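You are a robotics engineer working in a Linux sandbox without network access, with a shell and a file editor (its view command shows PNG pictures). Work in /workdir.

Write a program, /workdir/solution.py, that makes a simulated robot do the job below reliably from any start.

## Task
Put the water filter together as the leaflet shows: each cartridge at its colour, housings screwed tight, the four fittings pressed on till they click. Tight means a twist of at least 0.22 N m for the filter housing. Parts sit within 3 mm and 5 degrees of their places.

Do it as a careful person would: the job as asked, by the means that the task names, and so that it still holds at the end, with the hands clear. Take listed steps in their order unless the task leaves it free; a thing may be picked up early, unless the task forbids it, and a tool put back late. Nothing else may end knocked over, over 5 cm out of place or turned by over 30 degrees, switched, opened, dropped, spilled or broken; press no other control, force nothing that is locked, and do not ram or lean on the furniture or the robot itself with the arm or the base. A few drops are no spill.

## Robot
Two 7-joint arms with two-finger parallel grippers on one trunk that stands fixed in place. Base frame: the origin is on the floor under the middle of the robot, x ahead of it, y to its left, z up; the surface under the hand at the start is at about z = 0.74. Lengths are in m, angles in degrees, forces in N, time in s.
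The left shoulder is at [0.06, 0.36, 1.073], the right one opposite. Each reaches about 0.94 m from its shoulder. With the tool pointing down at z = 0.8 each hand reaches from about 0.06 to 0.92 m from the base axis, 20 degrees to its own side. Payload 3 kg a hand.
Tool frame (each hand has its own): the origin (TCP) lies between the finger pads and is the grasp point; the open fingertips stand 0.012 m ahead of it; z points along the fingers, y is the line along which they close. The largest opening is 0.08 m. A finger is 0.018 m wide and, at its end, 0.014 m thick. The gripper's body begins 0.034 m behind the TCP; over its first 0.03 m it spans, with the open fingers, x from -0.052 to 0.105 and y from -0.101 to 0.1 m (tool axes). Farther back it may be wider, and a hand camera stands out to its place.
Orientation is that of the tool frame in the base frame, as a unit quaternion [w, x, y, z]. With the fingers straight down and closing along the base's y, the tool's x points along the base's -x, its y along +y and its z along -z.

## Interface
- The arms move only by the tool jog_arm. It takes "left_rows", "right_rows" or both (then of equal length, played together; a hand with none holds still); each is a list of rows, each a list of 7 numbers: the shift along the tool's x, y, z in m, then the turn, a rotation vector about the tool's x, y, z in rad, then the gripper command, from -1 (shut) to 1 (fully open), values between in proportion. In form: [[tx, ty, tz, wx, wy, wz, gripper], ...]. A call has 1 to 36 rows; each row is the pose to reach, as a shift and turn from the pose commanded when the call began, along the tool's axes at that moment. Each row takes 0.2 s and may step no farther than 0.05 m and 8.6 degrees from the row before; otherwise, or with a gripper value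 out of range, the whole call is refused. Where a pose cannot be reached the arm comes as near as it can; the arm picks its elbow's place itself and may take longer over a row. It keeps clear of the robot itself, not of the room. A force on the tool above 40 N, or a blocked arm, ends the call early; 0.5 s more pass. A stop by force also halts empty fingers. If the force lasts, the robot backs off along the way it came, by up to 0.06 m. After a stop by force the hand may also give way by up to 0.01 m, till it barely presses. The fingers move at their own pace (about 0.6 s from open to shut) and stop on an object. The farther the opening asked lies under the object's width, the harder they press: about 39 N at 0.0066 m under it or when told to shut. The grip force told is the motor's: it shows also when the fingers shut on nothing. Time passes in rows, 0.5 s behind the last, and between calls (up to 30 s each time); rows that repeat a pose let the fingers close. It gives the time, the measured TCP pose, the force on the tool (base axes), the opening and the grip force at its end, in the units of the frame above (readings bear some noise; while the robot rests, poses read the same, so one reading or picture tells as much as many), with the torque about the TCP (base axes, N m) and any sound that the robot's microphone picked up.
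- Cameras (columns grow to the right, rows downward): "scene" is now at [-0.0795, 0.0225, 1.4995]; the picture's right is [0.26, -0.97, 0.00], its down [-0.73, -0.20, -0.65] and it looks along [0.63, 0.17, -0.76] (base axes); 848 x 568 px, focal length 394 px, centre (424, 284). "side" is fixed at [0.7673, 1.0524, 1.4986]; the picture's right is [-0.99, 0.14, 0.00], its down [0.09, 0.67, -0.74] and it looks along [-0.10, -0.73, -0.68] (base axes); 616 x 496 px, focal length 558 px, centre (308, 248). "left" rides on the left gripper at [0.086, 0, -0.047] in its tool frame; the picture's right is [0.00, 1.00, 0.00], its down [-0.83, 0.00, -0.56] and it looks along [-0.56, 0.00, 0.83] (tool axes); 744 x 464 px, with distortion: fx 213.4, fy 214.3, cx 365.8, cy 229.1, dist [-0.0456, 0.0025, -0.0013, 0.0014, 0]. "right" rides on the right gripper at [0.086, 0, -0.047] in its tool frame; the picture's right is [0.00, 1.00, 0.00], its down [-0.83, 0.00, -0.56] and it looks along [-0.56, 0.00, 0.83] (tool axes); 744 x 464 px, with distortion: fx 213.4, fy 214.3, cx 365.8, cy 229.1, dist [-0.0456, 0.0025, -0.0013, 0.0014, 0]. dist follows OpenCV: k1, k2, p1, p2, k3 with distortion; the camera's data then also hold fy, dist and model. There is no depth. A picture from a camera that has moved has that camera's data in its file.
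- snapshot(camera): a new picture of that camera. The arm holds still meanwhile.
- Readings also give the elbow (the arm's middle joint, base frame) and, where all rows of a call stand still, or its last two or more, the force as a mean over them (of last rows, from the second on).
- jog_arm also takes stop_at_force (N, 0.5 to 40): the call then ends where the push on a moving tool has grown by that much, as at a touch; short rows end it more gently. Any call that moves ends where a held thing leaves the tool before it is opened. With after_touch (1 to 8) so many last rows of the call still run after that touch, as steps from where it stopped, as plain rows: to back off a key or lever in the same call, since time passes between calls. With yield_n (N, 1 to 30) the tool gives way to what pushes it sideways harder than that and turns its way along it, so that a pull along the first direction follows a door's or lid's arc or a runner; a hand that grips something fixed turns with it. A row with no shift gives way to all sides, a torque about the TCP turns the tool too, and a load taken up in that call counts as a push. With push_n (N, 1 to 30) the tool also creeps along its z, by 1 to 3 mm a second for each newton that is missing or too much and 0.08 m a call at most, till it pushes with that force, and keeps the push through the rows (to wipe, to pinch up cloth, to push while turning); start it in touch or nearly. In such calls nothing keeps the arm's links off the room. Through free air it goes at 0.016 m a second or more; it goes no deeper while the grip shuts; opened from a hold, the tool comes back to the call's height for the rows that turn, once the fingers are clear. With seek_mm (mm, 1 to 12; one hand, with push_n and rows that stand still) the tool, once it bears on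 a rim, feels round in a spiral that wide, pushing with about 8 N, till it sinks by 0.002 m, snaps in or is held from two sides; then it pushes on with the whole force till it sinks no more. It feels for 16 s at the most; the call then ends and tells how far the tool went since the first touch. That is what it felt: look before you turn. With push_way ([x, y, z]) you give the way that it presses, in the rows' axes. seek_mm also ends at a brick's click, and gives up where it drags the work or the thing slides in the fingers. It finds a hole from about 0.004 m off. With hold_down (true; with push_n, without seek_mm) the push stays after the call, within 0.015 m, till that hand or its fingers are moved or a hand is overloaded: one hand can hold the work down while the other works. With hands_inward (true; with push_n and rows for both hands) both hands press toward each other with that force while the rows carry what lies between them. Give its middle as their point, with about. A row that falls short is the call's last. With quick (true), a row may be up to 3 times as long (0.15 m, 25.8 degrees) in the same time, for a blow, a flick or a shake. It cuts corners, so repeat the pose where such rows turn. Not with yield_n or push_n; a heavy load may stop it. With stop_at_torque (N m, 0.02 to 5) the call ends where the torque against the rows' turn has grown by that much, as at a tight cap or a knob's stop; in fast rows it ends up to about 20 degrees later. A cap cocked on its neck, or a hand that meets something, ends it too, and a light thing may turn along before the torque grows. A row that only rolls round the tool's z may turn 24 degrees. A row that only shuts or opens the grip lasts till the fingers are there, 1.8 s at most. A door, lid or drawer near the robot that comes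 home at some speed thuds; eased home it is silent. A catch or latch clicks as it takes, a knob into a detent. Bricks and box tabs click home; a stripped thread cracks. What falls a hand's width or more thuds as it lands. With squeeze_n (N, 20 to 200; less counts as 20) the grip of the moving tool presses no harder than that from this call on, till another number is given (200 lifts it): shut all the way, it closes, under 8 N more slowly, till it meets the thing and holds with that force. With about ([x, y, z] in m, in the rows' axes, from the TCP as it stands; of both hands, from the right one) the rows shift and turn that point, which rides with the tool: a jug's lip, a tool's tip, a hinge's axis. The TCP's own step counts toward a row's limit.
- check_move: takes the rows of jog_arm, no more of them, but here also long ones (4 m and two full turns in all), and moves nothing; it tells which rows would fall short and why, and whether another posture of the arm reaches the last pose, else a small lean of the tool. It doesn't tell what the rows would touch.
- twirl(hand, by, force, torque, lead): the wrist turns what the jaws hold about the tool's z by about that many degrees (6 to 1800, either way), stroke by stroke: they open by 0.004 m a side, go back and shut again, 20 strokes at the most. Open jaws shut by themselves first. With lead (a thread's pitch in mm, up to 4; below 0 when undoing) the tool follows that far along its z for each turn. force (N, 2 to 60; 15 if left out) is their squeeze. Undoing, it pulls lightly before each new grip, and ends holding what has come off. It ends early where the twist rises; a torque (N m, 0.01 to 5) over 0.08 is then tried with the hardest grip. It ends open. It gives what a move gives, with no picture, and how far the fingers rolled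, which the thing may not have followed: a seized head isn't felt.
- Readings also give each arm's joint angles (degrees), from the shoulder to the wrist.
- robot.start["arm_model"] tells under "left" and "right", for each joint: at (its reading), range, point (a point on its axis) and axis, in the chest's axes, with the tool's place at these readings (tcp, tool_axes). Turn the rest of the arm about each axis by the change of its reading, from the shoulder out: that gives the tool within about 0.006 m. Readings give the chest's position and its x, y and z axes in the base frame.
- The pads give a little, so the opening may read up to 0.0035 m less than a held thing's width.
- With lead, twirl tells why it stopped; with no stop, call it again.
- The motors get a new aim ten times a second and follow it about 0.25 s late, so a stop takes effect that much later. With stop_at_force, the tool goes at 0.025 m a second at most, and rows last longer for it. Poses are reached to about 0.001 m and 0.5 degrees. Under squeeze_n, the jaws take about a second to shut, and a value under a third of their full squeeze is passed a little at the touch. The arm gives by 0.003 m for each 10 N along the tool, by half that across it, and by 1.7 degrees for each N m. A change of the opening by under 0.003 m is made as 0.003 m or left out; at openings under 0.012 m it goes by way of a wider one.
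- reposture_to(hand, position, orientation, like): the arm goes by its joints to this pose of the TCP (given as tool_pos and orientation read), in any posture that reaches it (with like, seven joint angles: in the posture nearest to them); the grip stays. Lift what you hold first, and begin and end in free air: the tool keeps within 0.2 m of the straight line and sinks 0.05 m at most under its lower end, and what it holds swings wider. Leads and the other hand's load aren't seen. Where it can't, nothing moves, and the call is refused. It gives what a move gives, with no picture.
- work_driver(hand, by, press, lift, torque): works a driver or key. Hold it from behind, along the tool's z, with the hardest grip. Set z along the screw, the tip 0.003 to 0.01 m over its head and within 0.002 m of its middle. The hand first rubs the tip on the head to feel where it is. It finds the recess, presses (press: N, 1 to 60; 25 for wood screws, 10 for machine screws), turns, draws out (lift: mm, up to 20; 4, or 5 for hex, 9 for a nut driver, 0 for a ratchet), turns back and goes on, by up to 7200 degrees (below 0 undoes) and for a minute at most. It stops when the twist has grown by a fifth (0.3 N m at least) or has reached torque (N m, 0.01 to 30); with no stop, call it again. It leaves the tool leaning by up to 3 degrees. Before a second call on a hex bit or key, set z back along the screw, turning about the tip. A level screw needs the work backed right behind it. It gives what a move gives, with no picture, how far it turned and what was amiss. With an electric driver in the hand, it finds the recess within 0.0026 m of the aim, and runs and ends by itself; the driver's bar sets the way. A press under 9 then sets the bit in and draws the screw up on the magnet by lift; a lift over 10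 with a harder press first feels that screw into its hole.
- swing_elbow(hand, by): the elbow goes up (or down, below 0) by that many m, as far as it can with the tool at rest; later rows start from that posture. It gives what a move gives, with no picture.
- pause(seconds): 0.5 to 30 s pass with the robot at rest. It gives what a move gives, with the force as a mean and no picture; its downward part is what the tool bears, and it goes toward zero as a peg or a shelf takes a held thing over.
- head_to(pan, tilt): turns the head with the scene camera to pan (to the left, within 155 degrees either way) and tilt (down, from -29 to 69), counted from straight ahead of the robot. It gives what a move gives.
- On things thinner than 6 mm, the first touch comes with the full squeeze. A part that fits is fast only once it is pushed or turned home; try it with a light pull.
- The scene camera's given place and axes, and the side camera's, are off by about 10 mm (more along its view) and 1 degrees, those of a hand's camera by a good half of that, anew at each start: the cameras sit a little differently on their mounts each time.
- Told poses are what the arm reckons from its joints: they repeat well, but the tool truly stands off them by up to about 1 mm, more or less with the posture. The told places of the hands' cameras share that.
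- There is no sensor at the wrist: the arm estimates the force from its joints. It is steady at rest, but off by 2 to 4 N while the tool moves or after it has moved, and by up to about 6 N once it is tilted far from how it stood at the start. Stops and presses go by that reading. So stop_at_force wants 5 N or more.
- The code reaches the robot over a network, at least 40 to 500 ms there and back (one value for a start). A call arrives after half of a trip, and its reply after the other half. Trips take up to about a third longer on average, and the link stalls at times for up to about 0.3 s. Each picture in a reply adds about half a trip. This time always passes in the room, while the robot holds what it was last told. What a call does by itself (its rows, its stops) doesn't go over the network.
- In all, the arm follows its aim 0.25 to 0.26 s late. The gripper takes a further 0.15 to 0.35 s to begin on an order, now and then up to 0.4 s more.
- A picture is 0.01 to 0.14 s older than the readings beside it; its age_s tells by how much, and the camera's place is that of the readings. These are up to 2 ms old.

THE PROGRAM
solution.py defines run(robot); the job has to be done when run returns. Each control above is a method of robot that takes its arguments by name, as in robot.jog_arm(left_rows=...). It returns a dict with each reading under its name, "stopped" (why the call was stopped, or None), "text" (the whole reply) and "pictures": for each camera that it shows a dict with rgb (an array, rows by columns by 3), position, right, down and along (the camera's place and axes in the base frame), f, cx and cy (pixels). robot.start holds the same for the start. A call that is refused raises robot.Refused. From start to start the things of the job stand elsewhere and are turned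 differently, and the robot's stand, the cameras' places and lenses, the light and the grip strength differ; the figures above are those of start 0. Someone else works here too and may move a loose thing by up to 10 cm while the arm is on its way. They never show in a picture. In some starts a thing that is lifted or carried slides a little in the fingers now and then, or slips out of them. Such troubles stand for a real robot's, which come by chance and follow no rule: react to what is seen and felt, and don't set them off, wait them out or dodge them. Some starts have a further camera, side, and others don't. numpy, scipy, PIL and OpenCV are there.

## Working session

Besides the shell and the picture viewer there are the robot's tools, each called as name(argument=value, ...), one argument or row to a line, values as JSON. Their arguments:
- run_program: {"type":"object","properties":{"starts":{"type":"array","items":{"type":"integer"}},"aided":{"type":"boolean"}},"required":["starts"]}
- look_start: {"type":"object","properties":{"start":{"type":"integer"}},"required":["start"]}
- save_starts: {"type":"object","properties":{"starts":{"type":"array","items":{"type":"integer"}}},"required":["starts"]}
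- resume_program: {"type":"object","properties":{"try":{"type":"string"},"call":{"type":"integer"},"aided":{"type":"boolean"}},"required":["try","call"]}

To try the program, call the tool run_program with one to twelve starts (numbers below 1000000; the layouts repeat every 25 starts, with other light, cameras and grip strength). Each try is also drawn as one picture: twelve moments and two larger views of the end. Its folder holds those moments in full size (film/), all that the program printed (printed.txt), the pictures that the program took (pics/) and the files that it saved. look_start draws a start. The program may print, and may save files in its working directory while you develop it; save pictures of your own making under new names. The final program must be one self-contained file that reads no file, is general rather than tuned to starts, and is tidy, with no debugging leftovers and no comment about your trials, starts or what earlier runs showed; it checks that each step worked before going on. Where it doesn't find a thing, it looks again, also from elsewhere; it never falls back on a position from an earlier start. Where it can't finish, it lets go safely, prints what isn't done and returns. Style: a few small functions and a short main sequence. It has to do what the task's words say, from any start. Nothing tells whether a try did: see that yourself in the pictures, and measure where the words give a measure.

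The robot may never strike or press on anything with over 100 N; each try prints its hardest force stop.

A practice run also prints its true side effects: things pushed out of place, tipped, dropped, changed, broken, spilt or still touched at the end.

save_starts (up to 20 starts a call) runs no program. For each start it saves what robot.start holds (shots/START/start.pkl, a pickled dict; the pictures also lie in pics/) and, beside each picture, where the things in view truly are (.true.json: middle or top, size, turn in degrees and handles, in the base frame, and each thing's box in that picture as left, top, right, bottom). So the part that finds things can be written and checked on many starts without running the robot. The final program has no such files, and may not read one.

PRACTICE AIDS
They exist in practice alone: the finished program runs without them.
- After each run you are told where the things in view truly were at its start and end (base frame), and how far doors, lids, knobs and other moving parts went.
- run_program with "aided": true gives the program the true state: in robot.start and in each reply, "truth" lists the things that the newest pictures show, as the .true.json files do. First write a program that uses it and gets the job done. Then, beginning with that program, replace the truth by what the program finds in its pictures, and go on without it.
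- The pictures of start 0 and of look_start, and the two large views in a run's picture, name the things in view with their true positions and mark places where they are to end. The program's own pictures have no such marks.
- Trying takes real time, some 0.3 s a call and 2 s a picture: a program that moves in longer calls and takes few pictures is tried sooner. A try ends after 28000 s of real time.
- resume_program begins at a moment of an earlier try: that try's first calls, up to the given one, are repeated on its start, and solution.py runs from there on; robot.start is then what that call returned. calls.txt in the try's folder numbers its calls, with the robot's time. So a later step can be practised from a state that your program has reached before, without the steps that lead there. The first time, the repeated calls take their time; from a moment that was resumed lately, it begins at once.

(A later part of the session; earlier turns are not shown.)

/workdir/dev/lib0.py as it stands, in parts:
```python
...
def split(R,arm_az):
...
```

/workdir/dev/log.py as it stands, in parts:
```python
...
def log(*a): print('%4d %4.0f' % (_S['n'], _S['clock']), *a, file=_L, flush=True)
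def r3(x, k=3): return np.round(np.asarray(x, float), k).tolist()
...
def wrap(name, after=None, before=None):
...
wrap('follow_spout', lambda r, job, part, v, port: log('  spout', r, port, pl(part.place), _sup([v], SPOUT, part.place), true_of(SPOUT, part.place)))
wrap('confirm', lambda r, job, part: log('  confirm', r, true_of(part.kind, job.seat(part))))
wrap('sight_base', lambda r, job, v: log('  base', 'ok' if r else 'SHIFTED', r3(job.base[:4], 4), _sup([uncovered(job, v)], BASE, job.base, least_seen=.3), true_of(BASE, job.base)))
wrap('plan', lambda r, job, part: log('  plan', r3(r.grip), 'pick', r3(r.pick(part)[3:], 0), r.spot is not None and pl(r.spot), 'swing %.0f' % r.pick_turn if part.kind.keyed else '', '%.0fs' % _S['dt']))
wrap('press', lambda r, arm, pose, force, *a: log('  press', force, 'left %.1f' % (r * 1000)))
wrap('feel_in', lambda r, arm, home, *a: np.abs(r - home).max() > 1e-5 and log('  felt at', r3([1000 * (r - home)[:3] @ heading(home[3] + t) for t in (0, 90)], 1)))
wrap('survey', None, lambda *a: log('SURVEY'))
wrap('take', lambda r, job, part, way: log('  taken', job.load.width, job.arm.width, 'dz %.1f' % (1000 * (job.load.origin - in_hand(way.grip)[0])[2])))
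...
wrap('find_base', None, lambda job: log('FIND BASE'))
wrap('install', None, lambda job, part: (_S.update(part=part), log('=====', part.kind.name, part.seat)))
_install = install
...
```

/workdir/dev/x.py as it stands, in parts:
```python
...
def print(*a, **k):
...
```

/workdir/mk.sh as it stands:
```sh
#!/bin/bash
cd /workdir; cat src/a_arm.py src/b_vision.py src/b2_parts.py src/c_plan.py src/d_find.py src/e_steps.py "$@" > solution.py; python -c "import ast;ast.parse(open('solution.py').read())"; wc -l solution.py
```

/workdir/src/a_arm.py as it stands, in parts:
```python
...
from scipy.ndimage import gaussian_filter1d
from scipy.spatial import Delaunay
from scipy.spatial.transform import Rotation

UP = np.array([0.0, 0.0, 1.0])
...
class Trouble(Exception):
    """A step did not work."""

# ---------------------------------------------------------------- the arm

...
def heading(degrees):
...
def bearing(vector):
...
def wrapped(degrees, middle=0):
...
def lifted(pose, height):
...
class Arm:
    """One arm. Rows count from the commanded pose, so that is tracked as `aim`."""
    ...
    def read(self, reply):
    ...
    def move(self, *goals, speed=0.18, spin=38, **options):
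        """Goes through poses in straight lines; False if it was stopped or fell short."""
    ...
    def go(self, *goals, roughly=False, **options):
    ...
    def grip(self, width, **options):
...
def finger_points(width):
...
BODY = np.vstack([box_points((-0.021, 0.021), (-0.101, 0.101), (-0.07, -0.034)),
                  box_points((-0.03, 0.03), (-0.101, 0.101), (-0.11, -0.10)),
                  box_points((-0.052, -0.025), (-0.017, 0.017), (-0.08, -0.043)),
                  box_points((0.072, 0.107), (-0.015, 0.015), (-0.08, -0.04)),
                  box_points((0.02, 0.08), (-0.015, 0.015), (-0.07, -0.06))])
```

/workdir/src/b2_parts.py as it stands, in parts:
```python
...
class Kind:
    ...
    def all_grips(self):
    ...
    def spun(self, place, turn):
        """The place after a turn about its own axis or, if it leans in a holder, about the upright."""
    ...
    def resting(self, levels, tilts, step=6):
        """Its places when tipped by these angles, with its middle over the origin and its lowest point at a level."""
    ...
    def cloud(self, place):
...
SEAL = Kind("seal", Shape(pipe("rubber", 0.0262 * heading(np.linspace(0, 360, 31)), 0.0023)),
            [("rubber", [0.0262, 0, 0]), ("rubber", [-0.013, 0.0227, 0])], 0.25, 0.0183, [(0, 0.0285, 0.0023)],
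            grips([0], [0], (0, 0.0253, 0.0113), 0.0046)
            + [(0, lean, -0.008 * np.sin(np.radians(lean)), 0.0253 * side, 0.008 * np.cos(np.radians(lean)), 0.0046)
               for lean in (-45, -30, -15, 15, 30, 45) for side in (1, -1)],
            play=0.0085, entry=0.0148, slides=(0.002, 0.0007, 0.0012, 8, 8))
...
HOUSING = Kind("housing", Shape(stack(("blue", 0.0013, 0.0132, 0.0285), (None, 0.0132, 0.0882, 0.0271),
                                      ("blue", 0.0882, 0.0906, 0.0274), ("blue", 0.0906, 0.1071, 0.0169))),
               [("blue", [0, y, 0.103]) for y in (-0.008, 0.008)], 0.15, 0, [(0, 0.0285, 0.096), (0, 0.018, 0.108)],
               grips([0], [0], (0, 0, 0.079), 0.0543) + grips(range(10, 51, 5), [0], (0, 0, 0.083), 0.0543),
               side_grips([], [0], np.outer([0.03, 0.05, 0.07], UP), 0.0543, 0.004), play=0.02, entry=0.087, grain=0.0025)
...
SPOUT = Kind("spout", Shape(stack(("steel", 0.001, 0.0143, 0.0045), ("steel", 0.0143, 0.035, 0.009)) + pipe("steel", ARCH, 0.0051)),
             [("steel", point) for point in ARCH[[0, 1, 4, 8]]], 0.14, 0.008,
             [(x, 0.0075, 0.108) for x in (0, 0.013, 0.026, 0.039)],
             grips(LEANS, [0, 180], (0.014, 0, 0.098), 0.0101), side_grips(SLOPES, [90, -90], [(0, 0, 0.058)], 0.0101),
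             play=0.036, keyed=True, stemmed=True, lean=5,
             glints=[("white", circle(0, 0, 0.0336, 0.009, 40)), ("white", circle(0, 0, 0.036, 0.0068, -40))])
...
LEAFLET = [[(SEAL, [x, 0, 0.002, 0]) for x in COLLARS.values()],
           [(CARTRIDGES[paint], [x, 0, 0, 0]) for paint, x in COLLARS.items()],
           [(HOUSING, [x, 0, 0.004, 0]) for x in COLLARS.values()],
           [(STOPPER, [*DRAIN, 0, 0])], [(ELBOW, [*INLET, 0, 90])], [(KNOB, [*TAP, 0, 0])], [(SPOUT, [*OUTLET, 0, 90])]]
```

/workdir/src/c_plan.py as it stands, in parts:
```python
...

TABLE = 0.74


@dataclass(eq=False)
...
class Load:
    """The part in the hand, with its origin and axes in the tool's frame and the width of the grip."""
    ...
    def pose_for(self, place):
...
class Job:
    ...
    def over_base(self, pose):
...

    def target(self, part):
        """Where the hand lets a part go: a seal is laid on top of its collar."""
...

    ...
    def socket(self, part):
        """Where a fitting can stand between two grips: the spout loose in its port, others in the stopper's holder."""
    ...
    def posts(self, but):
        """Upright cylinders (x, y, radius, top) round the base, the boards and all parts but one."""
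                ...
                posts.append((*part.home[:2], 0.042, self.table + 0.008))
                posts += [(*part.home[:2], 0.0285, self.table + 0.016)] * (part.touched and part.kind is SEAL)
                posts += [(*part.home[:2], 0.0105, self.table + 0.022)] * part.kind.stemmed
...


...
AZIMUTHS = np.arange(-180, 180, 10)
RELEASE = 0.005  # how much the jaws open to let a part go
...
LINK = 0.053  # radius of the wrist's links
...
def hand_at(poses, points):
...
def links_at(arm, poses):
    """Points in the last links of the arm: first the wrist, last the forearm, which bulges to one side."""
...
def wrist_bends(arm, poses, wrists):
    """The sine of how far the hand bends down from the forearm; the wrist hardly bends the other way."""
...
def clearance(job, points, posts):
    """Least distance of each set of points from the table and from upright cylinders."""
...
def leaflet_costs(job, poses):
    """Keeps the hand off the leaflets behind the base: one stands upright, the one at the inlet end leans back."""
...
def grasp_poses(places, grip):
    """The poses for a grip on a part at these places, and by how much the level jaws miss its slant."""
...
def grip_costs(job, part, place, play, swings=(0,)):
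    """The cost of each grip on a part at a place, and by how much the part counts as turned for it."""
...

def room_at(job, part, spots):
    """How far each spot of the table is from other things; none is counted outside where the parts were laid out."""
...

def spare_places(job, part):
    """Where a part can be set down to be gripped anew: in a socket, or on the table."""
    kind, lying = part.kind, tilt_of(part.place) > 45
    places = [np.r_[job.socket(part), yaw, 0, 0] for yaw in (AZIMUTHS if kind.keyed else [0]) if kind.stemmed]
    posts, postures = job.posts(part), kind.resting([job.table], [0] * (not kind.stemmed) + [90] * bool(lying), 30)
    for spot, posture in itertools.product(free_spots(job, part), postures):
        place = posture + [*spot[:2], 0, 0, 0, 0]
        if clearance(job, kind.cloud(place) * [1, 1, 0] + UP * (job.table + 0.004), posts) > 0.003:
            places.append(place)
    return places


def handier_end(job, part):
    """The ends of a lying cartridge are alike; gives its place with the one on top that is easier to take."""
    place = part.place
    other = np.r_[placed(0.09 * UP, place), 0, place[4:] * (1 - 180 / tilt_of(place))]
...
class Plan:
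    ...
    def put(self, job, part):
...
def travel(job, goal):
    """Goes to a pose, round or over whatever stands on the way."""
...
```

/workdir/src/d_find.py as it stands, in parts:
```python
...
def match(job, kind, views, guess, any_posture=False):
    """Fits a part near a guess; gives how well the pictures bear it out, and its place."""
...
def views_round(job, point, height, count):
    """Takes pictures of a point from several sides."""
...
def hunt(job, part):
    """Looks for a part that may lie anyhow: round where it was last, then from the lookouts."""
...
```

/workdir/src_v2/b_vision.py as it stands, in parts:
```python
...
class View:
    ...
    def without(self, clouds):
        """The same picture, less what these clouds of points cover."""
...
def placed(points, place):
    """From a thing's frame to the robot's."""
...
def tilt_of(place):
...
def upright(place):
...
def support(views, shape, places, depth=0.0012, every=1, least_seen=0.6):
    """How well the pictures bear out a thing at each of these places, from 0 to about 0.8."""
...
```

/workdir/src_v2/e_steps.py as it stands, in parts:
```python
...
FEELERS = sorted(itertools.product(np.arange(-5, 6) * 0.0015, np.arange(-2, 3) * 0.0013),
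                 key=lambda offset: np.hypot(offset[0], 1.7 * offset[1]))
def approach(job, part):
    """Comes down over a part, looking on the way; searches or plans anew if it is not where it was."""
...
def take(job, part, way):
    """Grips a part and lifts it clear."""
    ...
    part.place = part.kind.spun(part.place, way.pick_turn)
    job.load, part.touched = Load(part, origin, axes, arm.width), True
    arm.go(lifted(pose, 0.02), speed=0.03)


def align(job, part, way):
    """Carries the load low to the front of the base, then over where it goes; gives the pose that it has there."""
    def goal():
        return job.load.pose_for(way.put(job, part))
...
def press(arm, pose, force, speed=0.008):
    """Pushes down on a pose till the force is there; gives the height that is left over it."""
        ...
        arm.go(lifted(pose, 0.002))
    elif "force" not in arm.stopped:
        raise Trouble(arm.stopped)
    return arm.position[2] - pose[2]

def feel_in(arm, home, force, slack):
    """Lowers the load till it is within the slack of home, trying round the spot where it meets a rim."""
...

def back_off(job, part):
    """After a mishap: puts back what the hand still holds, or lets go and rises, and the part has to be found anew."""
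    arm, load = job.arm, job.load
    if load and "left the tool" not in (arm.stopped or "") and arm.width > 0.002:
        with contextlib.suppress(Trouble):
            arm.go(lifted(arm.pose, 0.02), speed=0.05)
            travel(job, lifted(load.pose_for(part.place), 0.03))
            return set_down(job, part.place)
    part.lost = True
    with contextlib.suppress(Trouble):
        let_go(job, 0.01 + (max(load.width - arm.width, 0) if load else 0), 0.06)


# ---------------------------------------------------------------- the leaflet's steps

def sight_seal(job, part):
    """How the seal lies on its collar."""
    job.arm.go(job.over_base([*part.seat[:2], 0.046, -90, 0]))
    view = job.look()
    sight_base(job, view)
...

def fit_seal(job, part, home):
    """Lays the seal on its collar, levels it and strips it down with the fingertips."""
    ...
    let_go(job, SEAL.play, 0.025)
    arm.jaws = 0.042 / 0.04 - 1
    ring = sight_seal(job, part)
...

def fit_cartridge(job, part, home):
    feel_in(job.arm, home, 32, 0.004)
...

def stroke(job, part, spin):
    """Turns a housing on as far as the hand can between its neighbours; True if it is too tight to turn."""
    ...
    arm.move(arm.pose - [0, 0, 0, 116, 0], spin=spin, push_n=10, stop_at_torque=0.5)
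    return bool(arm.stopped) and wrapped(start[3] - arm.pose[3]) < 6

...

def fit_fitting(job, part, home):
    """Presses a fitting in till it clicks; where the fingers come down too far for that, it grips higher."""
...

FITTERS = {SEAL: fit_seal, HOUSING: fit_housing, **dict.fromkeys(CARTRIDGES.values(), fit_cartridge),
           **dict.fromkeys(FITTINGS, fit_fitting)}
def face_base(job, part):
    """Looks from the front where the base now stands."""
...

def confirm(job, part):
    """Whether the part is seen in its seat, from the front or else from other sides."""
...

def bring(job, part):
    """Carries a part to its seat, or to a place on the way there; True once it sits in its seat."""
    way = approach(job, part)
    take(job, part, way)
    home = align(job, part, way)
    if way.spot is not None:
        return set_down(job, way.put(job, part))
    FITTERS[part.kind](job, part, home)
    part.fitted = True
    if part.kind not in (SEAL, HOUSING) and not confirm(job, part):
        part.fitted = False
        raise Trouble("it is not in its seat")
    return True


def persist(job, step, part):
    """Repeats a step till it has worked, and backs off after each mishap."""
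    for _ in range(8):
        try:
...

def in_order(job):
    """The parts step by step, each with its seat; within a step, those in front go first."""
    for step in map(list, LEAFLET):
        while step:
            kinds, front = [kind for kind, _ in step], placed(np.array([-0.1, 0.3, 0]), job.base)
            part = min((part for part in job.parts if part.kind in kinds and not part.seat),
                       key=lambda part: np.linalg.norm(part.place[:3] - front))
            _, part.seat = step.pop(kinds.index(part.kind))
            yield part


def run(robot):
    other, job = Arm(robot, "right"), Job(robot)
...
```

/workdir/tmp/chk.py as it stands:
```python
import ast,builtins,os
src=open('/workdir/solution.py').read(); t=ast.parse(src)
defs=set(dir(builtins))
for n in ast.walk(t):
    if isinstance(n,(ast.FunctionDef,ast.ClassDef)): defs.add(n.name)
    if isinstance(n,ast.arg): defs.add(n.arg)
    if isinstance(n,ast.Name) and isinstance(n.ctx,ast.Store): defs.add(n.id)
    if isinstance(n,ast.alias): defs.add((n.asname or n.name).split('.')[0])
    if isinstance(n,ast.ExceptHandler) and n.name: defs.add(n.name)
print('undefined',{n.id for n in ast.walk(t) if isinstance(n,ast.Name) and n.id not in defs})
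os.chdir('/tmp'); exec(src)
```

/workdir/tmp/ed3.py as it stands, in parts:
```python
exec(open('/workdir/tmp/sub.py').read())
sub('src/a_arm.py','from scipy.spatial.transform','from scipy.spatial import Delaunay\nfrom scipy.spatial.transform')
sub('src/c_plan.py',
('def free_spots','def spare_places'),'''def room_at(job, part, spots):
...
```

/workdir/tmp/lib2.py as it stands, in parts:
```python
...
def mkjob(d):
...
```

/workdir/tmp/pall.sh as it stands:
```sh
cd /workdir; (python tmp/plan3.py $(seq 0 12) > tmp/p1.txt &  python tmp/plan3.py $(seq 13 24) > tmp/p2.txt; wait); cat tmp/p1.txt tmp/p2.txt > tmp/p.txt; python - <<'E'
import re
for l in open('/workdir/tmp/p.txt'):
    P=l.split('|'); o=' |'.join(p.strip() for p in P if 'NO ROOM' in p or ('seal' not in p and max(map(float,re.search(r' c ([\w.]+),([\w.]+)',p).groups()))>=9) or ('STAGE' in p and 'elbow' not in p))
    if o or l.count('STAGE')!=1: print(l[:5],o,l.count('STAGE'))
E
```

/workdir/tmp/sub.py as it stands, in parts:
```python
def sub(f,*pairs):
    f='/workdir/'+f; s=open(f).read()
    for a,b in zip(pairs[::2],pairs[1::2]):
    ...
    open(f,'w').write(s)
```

View /workdir/tmp/a.png

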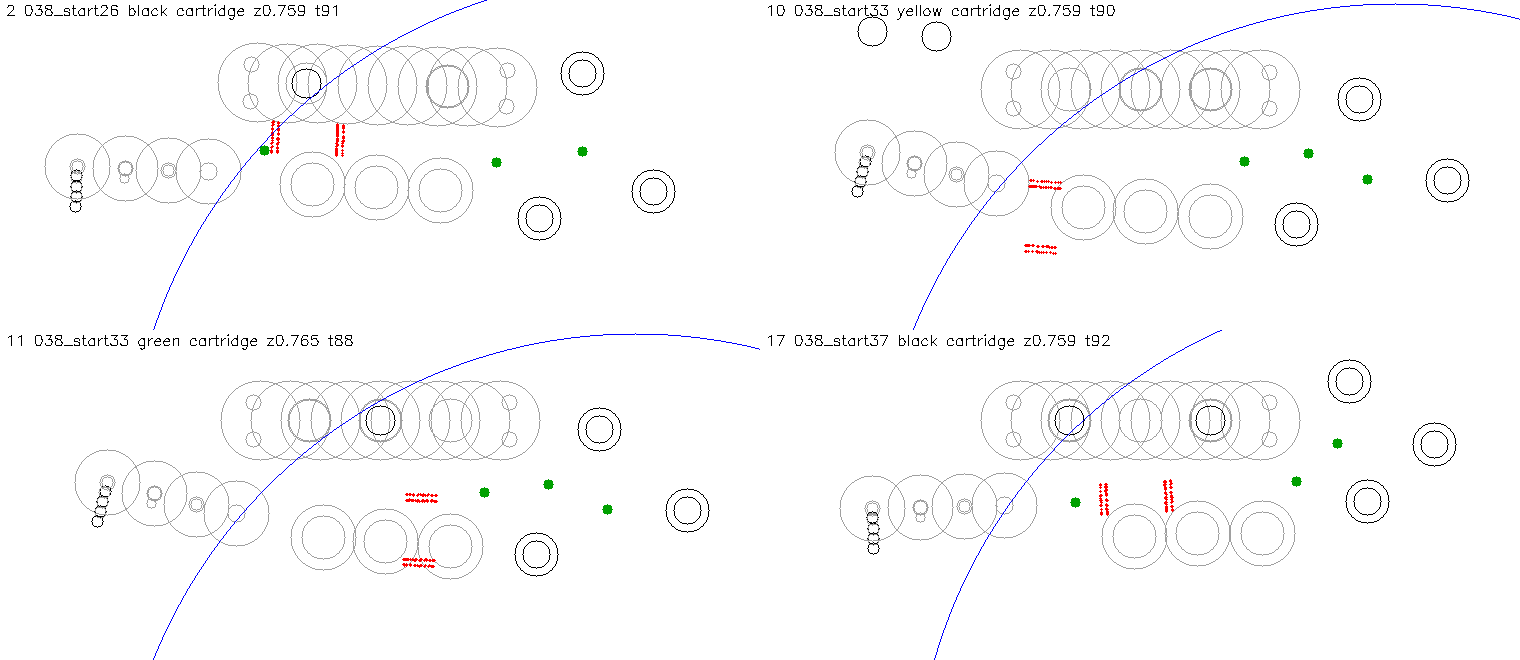

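```bash
cd /workdir && cat > tmp/nr3.py <<'E'
exec(open('tmp/lib2.py').read())
C=pickle.load(open('tmp/noroom.pkl','rb'))
for i in map(int,sys.argv[1:]):
    r,n,idx,place,ds=C[i]; job=mkjob(ds[-1]); part=job.parts[idx]; part.place=place; part.lost=False; kind=part.kind
    print(i,kind.name,'seat',{g[1]:round(c) for g,c in zip(kind.all_grips.tolist(),grip_costs(job,part,job.target(part),RELEASE)[0]) if c<999 and g[1]>25})
    for place in (place,np.r_[placed(0.09 * UP, place), 0, place[4:] * (1 - 180 / tilt_of(place))]):
      for g in kind.all_grips:
        if g[1] not in (35,40,50): continue
        turns = np.array([0]) if kind.keyed else AZIMUTHS + bearing(place[4:]) - place[3]
        poses,slant=grasp_poses(np.array([kind.spun(place,t) if t else place for t in turns]),g); fair=(slant<.35)&(np.abs(poses[:,4])<60)
        if not fair.any(): continue
        P=poses[fair]; posts=job.posts(part); L=links_at(job.arm,P)
        M=np.c_[clearance(job,hand_at(P,BODY),posts),clearance(job,L,posts)-LINK,clearance(job,hand_at(P,finger_points(g[5]+kind.play)),posts),.7194-np.linalg.norm(L[:,0]-job.arm.shoulder,axis=1)]
        k=M.min(1).argmax(); print('     ',g[:3],P[k,3:].round(),'body,link,finger,spare',(M[k]*1000).round(),'roll %.0f bend %.2f leaf %.0f'%(wrapped(P[k,3]-bearing(P[k,:3]-job.arm.shoulder)+45),wrist_bends(job.arm,P,L[:,0])[k],leaflet_costs(job,P)[k]))
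E
python tmp/nr3.py 10 11 17 2
```

```text
10 yellow cartridge seat {30.0: 1, 35.0: 1, 40.0: 2, 45.0: 2, 50.0: 2}
      [ 0. 35.  0.] [-221.  -55.] body,link,finger,spare [  1.  46.   4. 270.] roll 169 bend -0.09 leaf 0
      [ 0. 40.  0.] [-221.  -52.] body,link,finger,spare [  5.  53.   4. 269.] roll 169 bend -0.05 leaf 0
      [ 0. 50.  0.] [-221.  -42.] body,link,finger,spare [ 17.  71.   3. 270.] roll 169 bend 0.05 leaf 0
      [ 0.    50.    -0.005] [-221.  -42.] body,link,finger,spare [ 21.  75.   8. 274.] roll 169 bend 0.05 leaf 0
      [ 0. 35.  0.] [-41. -55.] body,link,finger,spare [-13.   7. -11.  43.] roll -5 bend 0.82 leaf 1
      [ 0. 40.  0.] [-41. -50.] body,link,finger,spare [-10.  16. -11.  57.] roll -5 bend 0.86 leaf 0
      [ 0. 50.  0.] [-41. -42.] body,link,finger,spare [-3. 29. -8. 81.] roll -5 bend 0.90 leaf 0
      [ 0.    50.    -0.005] [-41. -40.] body,link,finger,spare [-2. 37. -6. 86.] roll -5 bend 0.91 leaf 0
11 green cartridge seat {30.0: 2, 35.0: 3, 40.0: 5, 45.0: 8, 50.0: 9}
      [ 0. 35.  0.] [-220.  -55.] body,link,finger,spare [ 10.  56.  -2. 388.] roll -175 bend -0.50 leaf 0
      [ 0. 40.  0.] [-220.  -50.] body,link,finger,spare [ 16.  65.  -3. 388.] roll -175 bend -0.45 leaf 0
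      [ 0. 50.  0.] [-220.  -40.] body,link,finger,spare [ 22.  83.  -3. 387.] roll -175 bend -0.33 leaf 0
      [ 0.    50.    -0.005] [-219.  -38.] body,link,finger,spare [ 20.  90.   2. 392.] roll -174 bend -0.31 leaf 0
      [ 0. 35.  0.] [-39. -57.] body,link,finger,spare [-20. -13.   4.  95.] roll 11 bend 0.91 leaf 23
      [ 0. 40.  0.] [-39. -52.] body,link,finger,spare [-17. -15.   5. 113.] roll 11 bend 0.94 leaf 13
      [ 0. 50.  0.] [-39. -42.] body,link,finger,spare [-14. -14.   7. 145.] roll 12 bend 0.96 leaf 2
      [ 0.    50.    -0.005] [-40. -44.] body,link,finger,spare [-15. -14.  13. 139.] roll 11 bend 0.95 leaf 4
17 black cartridge seat {30.0: 3, 35.0: 4, 40.0: 4, 45.0: 6, 50.0: 9}
      [ 0. 35.  0.] [-130.  -58.] body,link,finger,spare [-18.   6.  -8. 321.] roll -83 bend -0.23 leaf 0
      [ 0. 40.  0.] [-130.  -52.] body,link,finger,spare [-16.   9.  -9. 323.] roll -83 bend -0.19 leaf 0
      [ 0. 50.  0.] [-130.  -43.] body,link,finger,spare [-15.   1.  -7. 325.] roll -83 bend -0.11 leaf 0
      [ 0.    50.    -0.005] [-131.  -43.] body,link,finger,spare [-15.   1.  -5. 328.] roll -83 bend -0.12 leaf 0
      [ 0. 35.  0.] [ 49. -55.] body,link,finger,spare [-23.  18.  -6.  80.] roll 91 bend 0.87 leaf 0
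      [ 0. 40.  0.] [ 49. -50.] body,link,finger,spare [-22.  29.  -6.  95.] roll 91 bend 0.90 leaf 0
      [ 0. 50.  0.] [ 50. -39.] body,link,finger,spare [-17.  40.  -5. 132.] roll 91 bend 0.91 leaf 0
      [ 0.    50.    -0.005] [ 50. -39.] body,link,finger,spare [-18.  41.  -2. 130.] roll 91 bend 0.91 leaf 0
2 black cartridge seat {30.0: 3, 35.0: 4, 40.0: 5, 45.0: 5, 50.0: 9}
      [ 0. 35.  0.] [-133.  -57.] body,link,finger,spare [-15. -37. -23. 261.] roll -89 bend -0.27 leaf 0
      [ 0. 40.  0.] [-133.  -52.] body,link,finger,spare [-12. -39. -23. 262.] roll -89 bend -0.21 leaf 0
      [ 0. 50.  0.] [-133.  -41.] body,link,finger,spare [ -4. -28. -22. 260.] roll -89 bend -0.05 leaf 0
      [ 0.    50.    -0.005] [-133.  -41.] body,link,finger,spare [  1. -27. -21. 264.] roll -89 bend -0.05 leaf 0
      [ 0. 35.  0.] [ 47. -56.] body,link,finger,spare [-14.  21. -23.  -8.] roll 87 bend 0.69 leaf 0
      [ 0. 40.  0.] [ 47. -51.] body,link,finger,spare [-10.  31. -23.   7.] roll 87 bend 0.80 leaf 0
      [ 0. 50.  0.] [ 47. -41.] body,link,finger,spare [ -8.  44. -23.  38.] roll 87 bend 0.92 leaf 0
      [ 0.    50.    -0.005] [ 47. -41.] body,link,finger,spare [ -8.  48. -23.  35.] roll 87 bend 0.92 leaf 0
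```

```bash
cd /workdir && cat > tmp/ed4.py <<'E'
exec(open('/workdir/tmp/sub.py').read())
sub('src/a_arm.py','from scipy.spatial import Delaunay\n','')
sub('src/c_plan.py',
('def room_at','def handier_end'),'''def spare_places(job, part):
    """Where a part can be set down to be gripped anew: in a socket, or where a seal or a housing was."""
    kind, lying, posts = part.kind, tilt_of(part.place) > 45, job.posts(part)
    places = [np.r_[job.socket(part), yaw, 0, 0] for yaw in (AZIMUTHS if kind.keyed else [0]) if kind.stemmed]
    for other in job.parts:
        if other.touched and other.kind in (SEAL, HOUSING):
            level = job.table + PEDESTAL * (other.kind is SEAL)
            for posture in kind.resting([level], [0] * (not kind.stemmed) + [90] * bool(lying), 30):
                place = posture + [*other.home[:2], 0, 0, 0, 0]
                if clearance(job, kind.cloud(place) * [1, 1, 0] + UP * (level + 0.004), posts) > 0.003:
                    places.append(place)
    return places


''',
'TABLE = 0.74\n','TABLE = 0.74\nPEDESTAL = 0.016  # the height of the discs that the seals are laid out on\n',
'0.0285, self.table + 0.016)]','0.0285, self.table + PEDESTAL)]')

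sub('src/e_steps.py',
'''    job.load, part.touched = Load(part, origin, axes, arm.width), True
''','''    job.load, part.touched, arm.clicked = Load(part, origin, axes, arm.width), True, False
''',
'''def align(job, part, way):
    """Carries the load low to the front of the base, then over where it goes; gives the pose that it has there."""
''','''def align(job, part, way):
    """Carries the load low to the front of the base, then over where it goes; gives the pose that it will have there."""
''',
'''    elif "force" not in arm.stopped:
''','''    elif "force" not in arm.stopped and not arm.clicked:
''',
('def feel_in(','def back_off'),'''def feel_in(job, part, way, force, slack):
    """Lowers the load till it is within the slack of where it goes. At a rim it tries round about, then looks again."""
    arm = job.arm
    for count in (13, 13, len(FEELERS)):
        home = align(job, part, way)
        height = arm.position[2] - home[2]
        for ahead, side in FEELERS[:count]:
            pose = home + np.r_[ahead * heading(home[3]) + side * heading(home[3] + 90), 0, 0]
            arm.go(lifted(pose, height), speed=0.05)
            left = press(arm, pose, force, 0.012)
            if left < slack:
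                return pose
            height = max(left + 0.005, 0.019)
            arm.go(lifted(arm.pose, height - left), speed=0.05)
    raise Trouble("it does not go in")


def let_go(job, play=RELEASE, rise=0.04):
    arm, load = job.arm, job.load
    arm.grip(max(arm.width, load.width if load else 0) + play)
    if load:
        load.part.place, job.load = load.place(arm), None
    arm.go(lifted(arm.pose, rise), speed=0.08, roughly=True)


def set_down(job, part, way):
    """Lowers the load to a place where it stands or lies by itself, and lets it go."""
    feel_in(job, part, way, 8, 0.008 if part.kind.stemmed and upright(way.spot) else 0.02)
    let_go(job, 0.01)
    part.place = way.put(job, part)


''',
('def back_off','# ----------'),'''def back_off(job, part):
    """After a mishap: puts back what the hand still holds, or lets go and rises, and the part has to be found anew."""
    arm, load = job.arm, job.load
    if load and "left the tool" not in arm.stopped and arm.width > 0.002:
        with contextlib.suppress(Trouble):
            arm.go(lifted(arm.pose, 0.02), speed=0.05, roughly=True)
            travel(job, lifted(load.pose_for(part.place), 0.03))
            press(arm, load.pose_for(part.place), 8, 0.012)
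    part.lost = True
    with contextlib.suppress(Trouble):
        let_go(job, 0.01, 0.06)


''',
('def fit_seal','    arm.jaws = 0.042'),'''def fit_seal(job, part, way):
    job.arm.move(align(job, part, way), speed=0.012, stop_at_force=8)
    let_go(job, SEAL.play, 0.025)
    strip_down(job, part)


def caught(job, part):
    """Whether a seal that has fallen lies on a free collar, which then becomes its seat."""
    for seat in job.free_seats(part):
        if np.linalg.norm(placed(np.array(seat[:3]), job.base)[:2] - part.place[:2]) < 0.009:
            part.seat = seat
            return True
    return False


def strip_down(job, part):
    """Levels a seal that lies on its collar and strips it down with the fingertips."""
    arm = job.arm
''',
'''    job.arm.go(job.over_base([*part.seat[:2], 0.046, -90, 0]))
''','''    job.arm.go(job.over_base([*part.seat[:2], 0.046, -90, 0]))
''',
('def fit_cartridge','def stroke'),'''def fit_cartridge(job, part, way):
    feel_in(job, part, way, 32, 0.004)
    let_go(job, 0.01)
    views = itertools.chain([face_base(job, part)], views_round(job, job.seat(part), 0.21, 2))
    if not any(support([view.without(view.fingers)], part.kind.shape, job.seat(part), 0.003)[0] > 0.15 for view in views):
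        raise Trouble("it is not in its seat")


def fit_housing(job, part, way):
    feel_in(job, part, way, 8, 0.0135)
    let_go(job, 0.013, 0.012)


''',
'return bool(arm.stopped) and wrapped','return "torque" in arm.stopped and wrapped',
('def fit_fitting','FITTERS ='),'''def fit_fitting(job, part, way):
    """Presses a fitting in till it clicks; where the fingers come down too far for that, it grips higher."""
    arm, pose = job.arm, feel_in(job, part, way, 8, 0.008)
    outward = np.r_[heading(bearing(pose[:3] - arm.shoulder)), 0, 0]
    for slants in ((0.0015, 0), (0.0015, 0.003), (0.0015, -0.0015)):
        for slant in slants:
            if not arm.clicked:
                press(arm, pose + slant * outward, 33)
        if arm.clicked:
            let_go(job)
            break
        if part.kind is SPOUT:  # it may stand beside its port, and would topple
            arm.go(lifted(arm.pose, 0.03), speed=0.03)
            pose = feel_in(job, part, way, 8, 0.008)
        else:
            arm.grip(arm.width + RELEASE)
            arm.go(lifted(pose, arm.position[2] - pose[2] + 0.004))
            arm.grip(0)
    if job.load or not arm.clicked:
        raise Trouble("it has not clicked home")


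''',
('def confirm','def persist'),'''def bring(job, part):
    """Carries a part to its seat, or to a place on the way there; True once it sits in its seat."""
    if part.lost and part.touched:
        hunt(job, part)
    if part.kind is SEAL and caught(job, part):
        travel(job, lifted(job.over_base([*part.seat[:3], -90, 0]), 0.05))
        strip_down(job, part)
    else:
        way = approach(job, part)
        take(job, part, way)
        if way.spot is not None:
            return set_down(job, part, way)
        FITTERS[part.kind](job, part, way)
    part.fitted = True
    return True


''',
('def in_order','def run('),'''def in_order(job):
    """The parts step by step, each with its seat; within a step, those in front go first."""
    for step in LEAFLET:
        kinds, front = [kind for kind, _ in step], placed(np.array([-0.1, 0.3, 0]), job.base)
        for _ in step:
            part = min((part for part in job.parts if part.kind in kinds and not part.seat),
                       key=lambda part: np.linalg.norm(part.place[:3] - front))
            part.seat = job.free_seats(part)[0]
            yield part


''')
sub('src/c_plan.py','''    def target(self''','''    def free_seats(self, part):
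        taken = [other.seat for other in self.parts if other is not part]
        return [seat for kind, seat in sum(LEAFLET, []) if kind is part.kind and seat not in taken]

    def target(self''')
E
python tmp/ed4.py && time python tmp/nr2.py 1 3 4 10 11 13 16 2>&1 | cut -c1-200 | grep -v '^      '; grep -h "confirm\|===== .*cart" runs/03[78]*/log.txt | grep -A1 cart | grep confirm | awk '{print $4}' | sort | uniq -c
```

```text
1 green cartridge pick {(180.0, -90.0, -0.007): 29, (180.0, -110.0, -0.007): 4} seat pitches [np.float64(50.0), np.float64(50.0)] spots 39
   PLAN [ 0.     50.     -0.005   0.      0.083   0.0376] [-43.   4.] None 8s
3 housing pick {(0.0, 70.0, -0.004): 9, (0.0, 90.0, -0.004): 10, (0.0, 110.0, -0.004): 37, (180.0, -70.0, -0.004): 9, (180.0, -90.0, -0.004): 10, (180.0, -110.0, -0.004): 35} seat pitches [np.float64(
   PLAN [ 0.     70.     -0.004   0.      0.07    0.0543] [44. -1.] [  0.3426   0.1669   0.7685 270.      90.      -0.    ] 10s
4 housing pick {(180.0, -70.0, -0.004): 38, (180.0, -90.0, -0.004): 3, (180.0, -110.0, -0.004): 4} seat pitches [np.float64(45.0), np.float64(50.0)] spots 75
   PLAN [180.     -90.      -0.004    0.       0.03     0.0543] [-43.  -1.] [  0.4389   0.2888   0.7685 240.      77.9423 -45.    ] 10s
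10 yellow cartridge pick {(180.0, -70.0, -0.007): 9, (180.0, -110.0, -0.007): 7} seat pitches [np.float64(50.0), np.float64(50.0)] spots 39
   PLAN [ 180.     -110.       -0.007     0.        0.065     0.0376] [-41. -20.] [  0.5378   0.3362   0.7748  60.     -77.9423  45.    ] 9s
11 green cartridge pick {(180.0, -70.0, -0.007): 17, (180.0, -90.0, -0.007): 4, (180.0, -110.0, -0.007): 7} seat pitches [np.float64(50.0), np.float64(50.0)] spots 39
   PLAN [180.     -90.      -0.007    0.       0.025    0.0376] [-39.  -2.] [  0.5602   0.3302   0.7748  90.     -90.       0.    ] 8s
13 knob pick {(180.0, -70.0, -0.005): 12} seat pitches [np.float64(40.0), np.float64(45.0)] spots 78
   PLAN [180.    -70.     -0.005   0.      0.017   0.024] [-44.  13.] [  0.6112   0.4211   0.768   90.     -90.       0.    ] 7s
16 spout pick {(90.0, -90.0, -0.0): 12, (90.0, -110.0, -0.0): 4} seat pitches [np.float64(45.0), np.float64(50.0)] spots 143
   PLAN [  90.     -110.       -0.        0.008     0.058     0.0101] [-93.  -4.] [  0.4206   0.1172   0.7488 330.      77.9423 -45.    ] 12s
     36 True
real	1m4.321s
user	1m3.530s
sys	0m0.314s
```

```bash
cd /workdir && cat > tmp/ed5.py <<'E'
exec(open('/workdir/tmp/sub.py').read())
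sub('src/e_steps.py',
('def feel_in(','def let_go'),'''def feel(arm, home, force, slack, count):
    """Lowers the load till it is within the slack of home; at a rim it tries round about. Gives the pose, or None."""
    height = arm.position[2] - home[2]
    for ahead, side in FEELERS[:count]:
        pose = home + np.r_[ahead * heading(home[3]) + side * heading(home[3] + 90), 0, 0]
        arm.go(lifted(pose, height), speed=0.05)
        left = press(arm, pose, force, 0.012)
        if left < slack:
            return pose
        height = max(left + 0.005, 0.019)
        arm.go(lifted(arm.pose, height - left), speed=0.05)


def feel_in(job, part, way, force, slack):
    """Brings the load into line and lowers it; where it does not go in, looks again."""
    for count in (13, 13, len(FEELERS)):
        pose = feel(job.arm, align(job, part, way), force, slack, count)
        if pose is not None:
            return pose
    raise Trouble("it does not go in")


''',
'            press(arm, load.pose_for(part.place), 8, 0.012)\n','            feel(arm, load.pose_for(part.place), 8, 0.008, 13)\n',
'< 0.009:\n            part.seat','< 0.007:\n            part.seat',
'support([view.without(view.fingers)], part.kind.shape, job.seat(part), 0.003)[0] > 0.15','match(job, part.kind, [view], job.seat(part))[0] > 0.15')
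sub('dev/log.py',
("wrap('confirm'","wrap('sight_base'"),'',
("wrap('feel_in'","wrap('survey'"),'''wrap('feel', lambda r, arm, home, *a: log('  felt NOTHING') if r is None else np.abs(r - home).max() > 1e-5 and log('  felt at', r3([1000 * (r - home)[:3] @ heading(home[3] + t) for t in (0, 90)], 1)))
wrap('caught', lambda r, job, part: r and log('CAUGHT', part.seat))
_untw = Arm.untwist
def _untw2(arm): log('UNTWIST', arm.joints); _untw(arm); log('   now', arm.joints, r3(arm.pose))
Arm.untwist = _untw2
_play0 = Arm.play
def _play1(arm, poses, **k):
    _play0(arm, poses, **k); _S['jm'] = np.maximum(_S.get('jm', 0), np.abs(arm.joints))
    if arm.short: log('SHORT', traceback.extract_stack()[-5].name, traceback.extract_stack()[-6].name, r3(arm.pose, 2), 'for', r3(poses[-1], 2), r3(arm.joints, 0), [l for l in _S['last']['text'].splitlines() if 'out of reach' in l][0].split('can: ')[-1].replace(' (1 is at the shoulder)', '')[-90:])
Arm.play = _play1
''',
"log('=====', part.kind.name, part.seat)","log('=====', part.kind.name, part.seat, r3(_S.pop('jm', [0] * 7)[:5:2], 0))")
E
python tmp/ed5.py && ./mk.sh dev/log.py && python tmp/chk.py && time bash tmp/pall.sh
```

```text
1550 solution.py
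undefined set()
== 4  black  p50 az -36>-116 c 9,2  0.05/0.07 STAGE 2
== 7  elbow p20 az 52>-180 c 2,9 0.03/0.04 0.06/0.08 1
== 8   2
== 14 green  p45 az -43>-123 c 9,2 0.06/0.07 0.07/0.08 |black  p45 az -33>-143 c 11,8 0.05/0.07 0.07/0.08 1
== 16 black  p50 az -35>-145 c 4,9 0.05/0.07 0.07/0.08 1
== 23 elbow p20 az 48>-180 c 2,9 0.03/0.04 0.06/0.08 1
real	6m12.923s
user	11m32.338s
sys	0m0.174s
```

```bash
cd /workdir && grep -E '^== (4|8) ' tmp/p.txt | tr '|' '\n' | grep -v -e seal | cut -c1-120
```

```text
 yellow p5 az -16>-96 c 1,0 0.05/0.07 0.07/0.08 
 green  p15 az -46>-106 c 1,1 0.05/0.06 0.07/0.08 
 black  p50 az -36>-116 c 9,2  0.05/0.07 STAGE 
 black  p0 az -96>-126 c 0,0 0.06/0.06 0.07/0.08 
 housin p0 az -116>-106 c 0,0 0.05/0.06 0.14/0.16 
 housin p10 az -116>-96 c 0,0 0.07/0.09 0.14/0.16 
 housin p0 az -96>-136 c 0,1 0.05/0.07 0.14/0.16 
 stoppe p30 az -66>-156 c 2,2 0.04/0.05 0.05/0.06 
 elbow p15 az -3>-136 c 3,4  0.03/0.05 STAGE 
 elbow p20 az 44>-180 c 2,7 0.03/0.05 0.06/0.08 
 knob p0 az -66>-156 c 0,6 0.04/0.11 0.11/0.11 
 spout p10 az -78>-90 c 2,1 0.03/0.04 0.06/0.07
 yellow p5 az -93>-93 c 0,0 0.07/0.09 0.07/0.08 
 black  p20 az -63>-63 c 1,1 0.07/0.10 0.07/0.08 
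 green  p40 az -53>-143 c 3,5 0.06/0.09 0.07/0.08 
 housin p0 az -113>-113 c 0,0 0.05/0.06 0.14/0.16 
 housin p0 az -123>-93 c 0,0 0.05/0.06 0.14/0.16 
 housin p0 az -143>-133 c 0,1 0.05/0.07 0.14/0.16 
 stoppe p30 az -73>-163 c 2,2 0.04/0.05 0.05/0.06 
 elbow p15 az -14>-13 c 4,4  0.04/0.04 STAGE 
 elbow p-5 az -13>27 c 1,2  0.04/0.04 STAGE 
 elbow p20 az -153>-180 c 2,7 0.04/0.05 0.06/0.08 
 knob p10 az -73>-63 c 2,4 0.03/0.04 0.05/0.08 
 spout p5 az -104>-90 c 1,1 0.03/0.04 0.06/0.07
```

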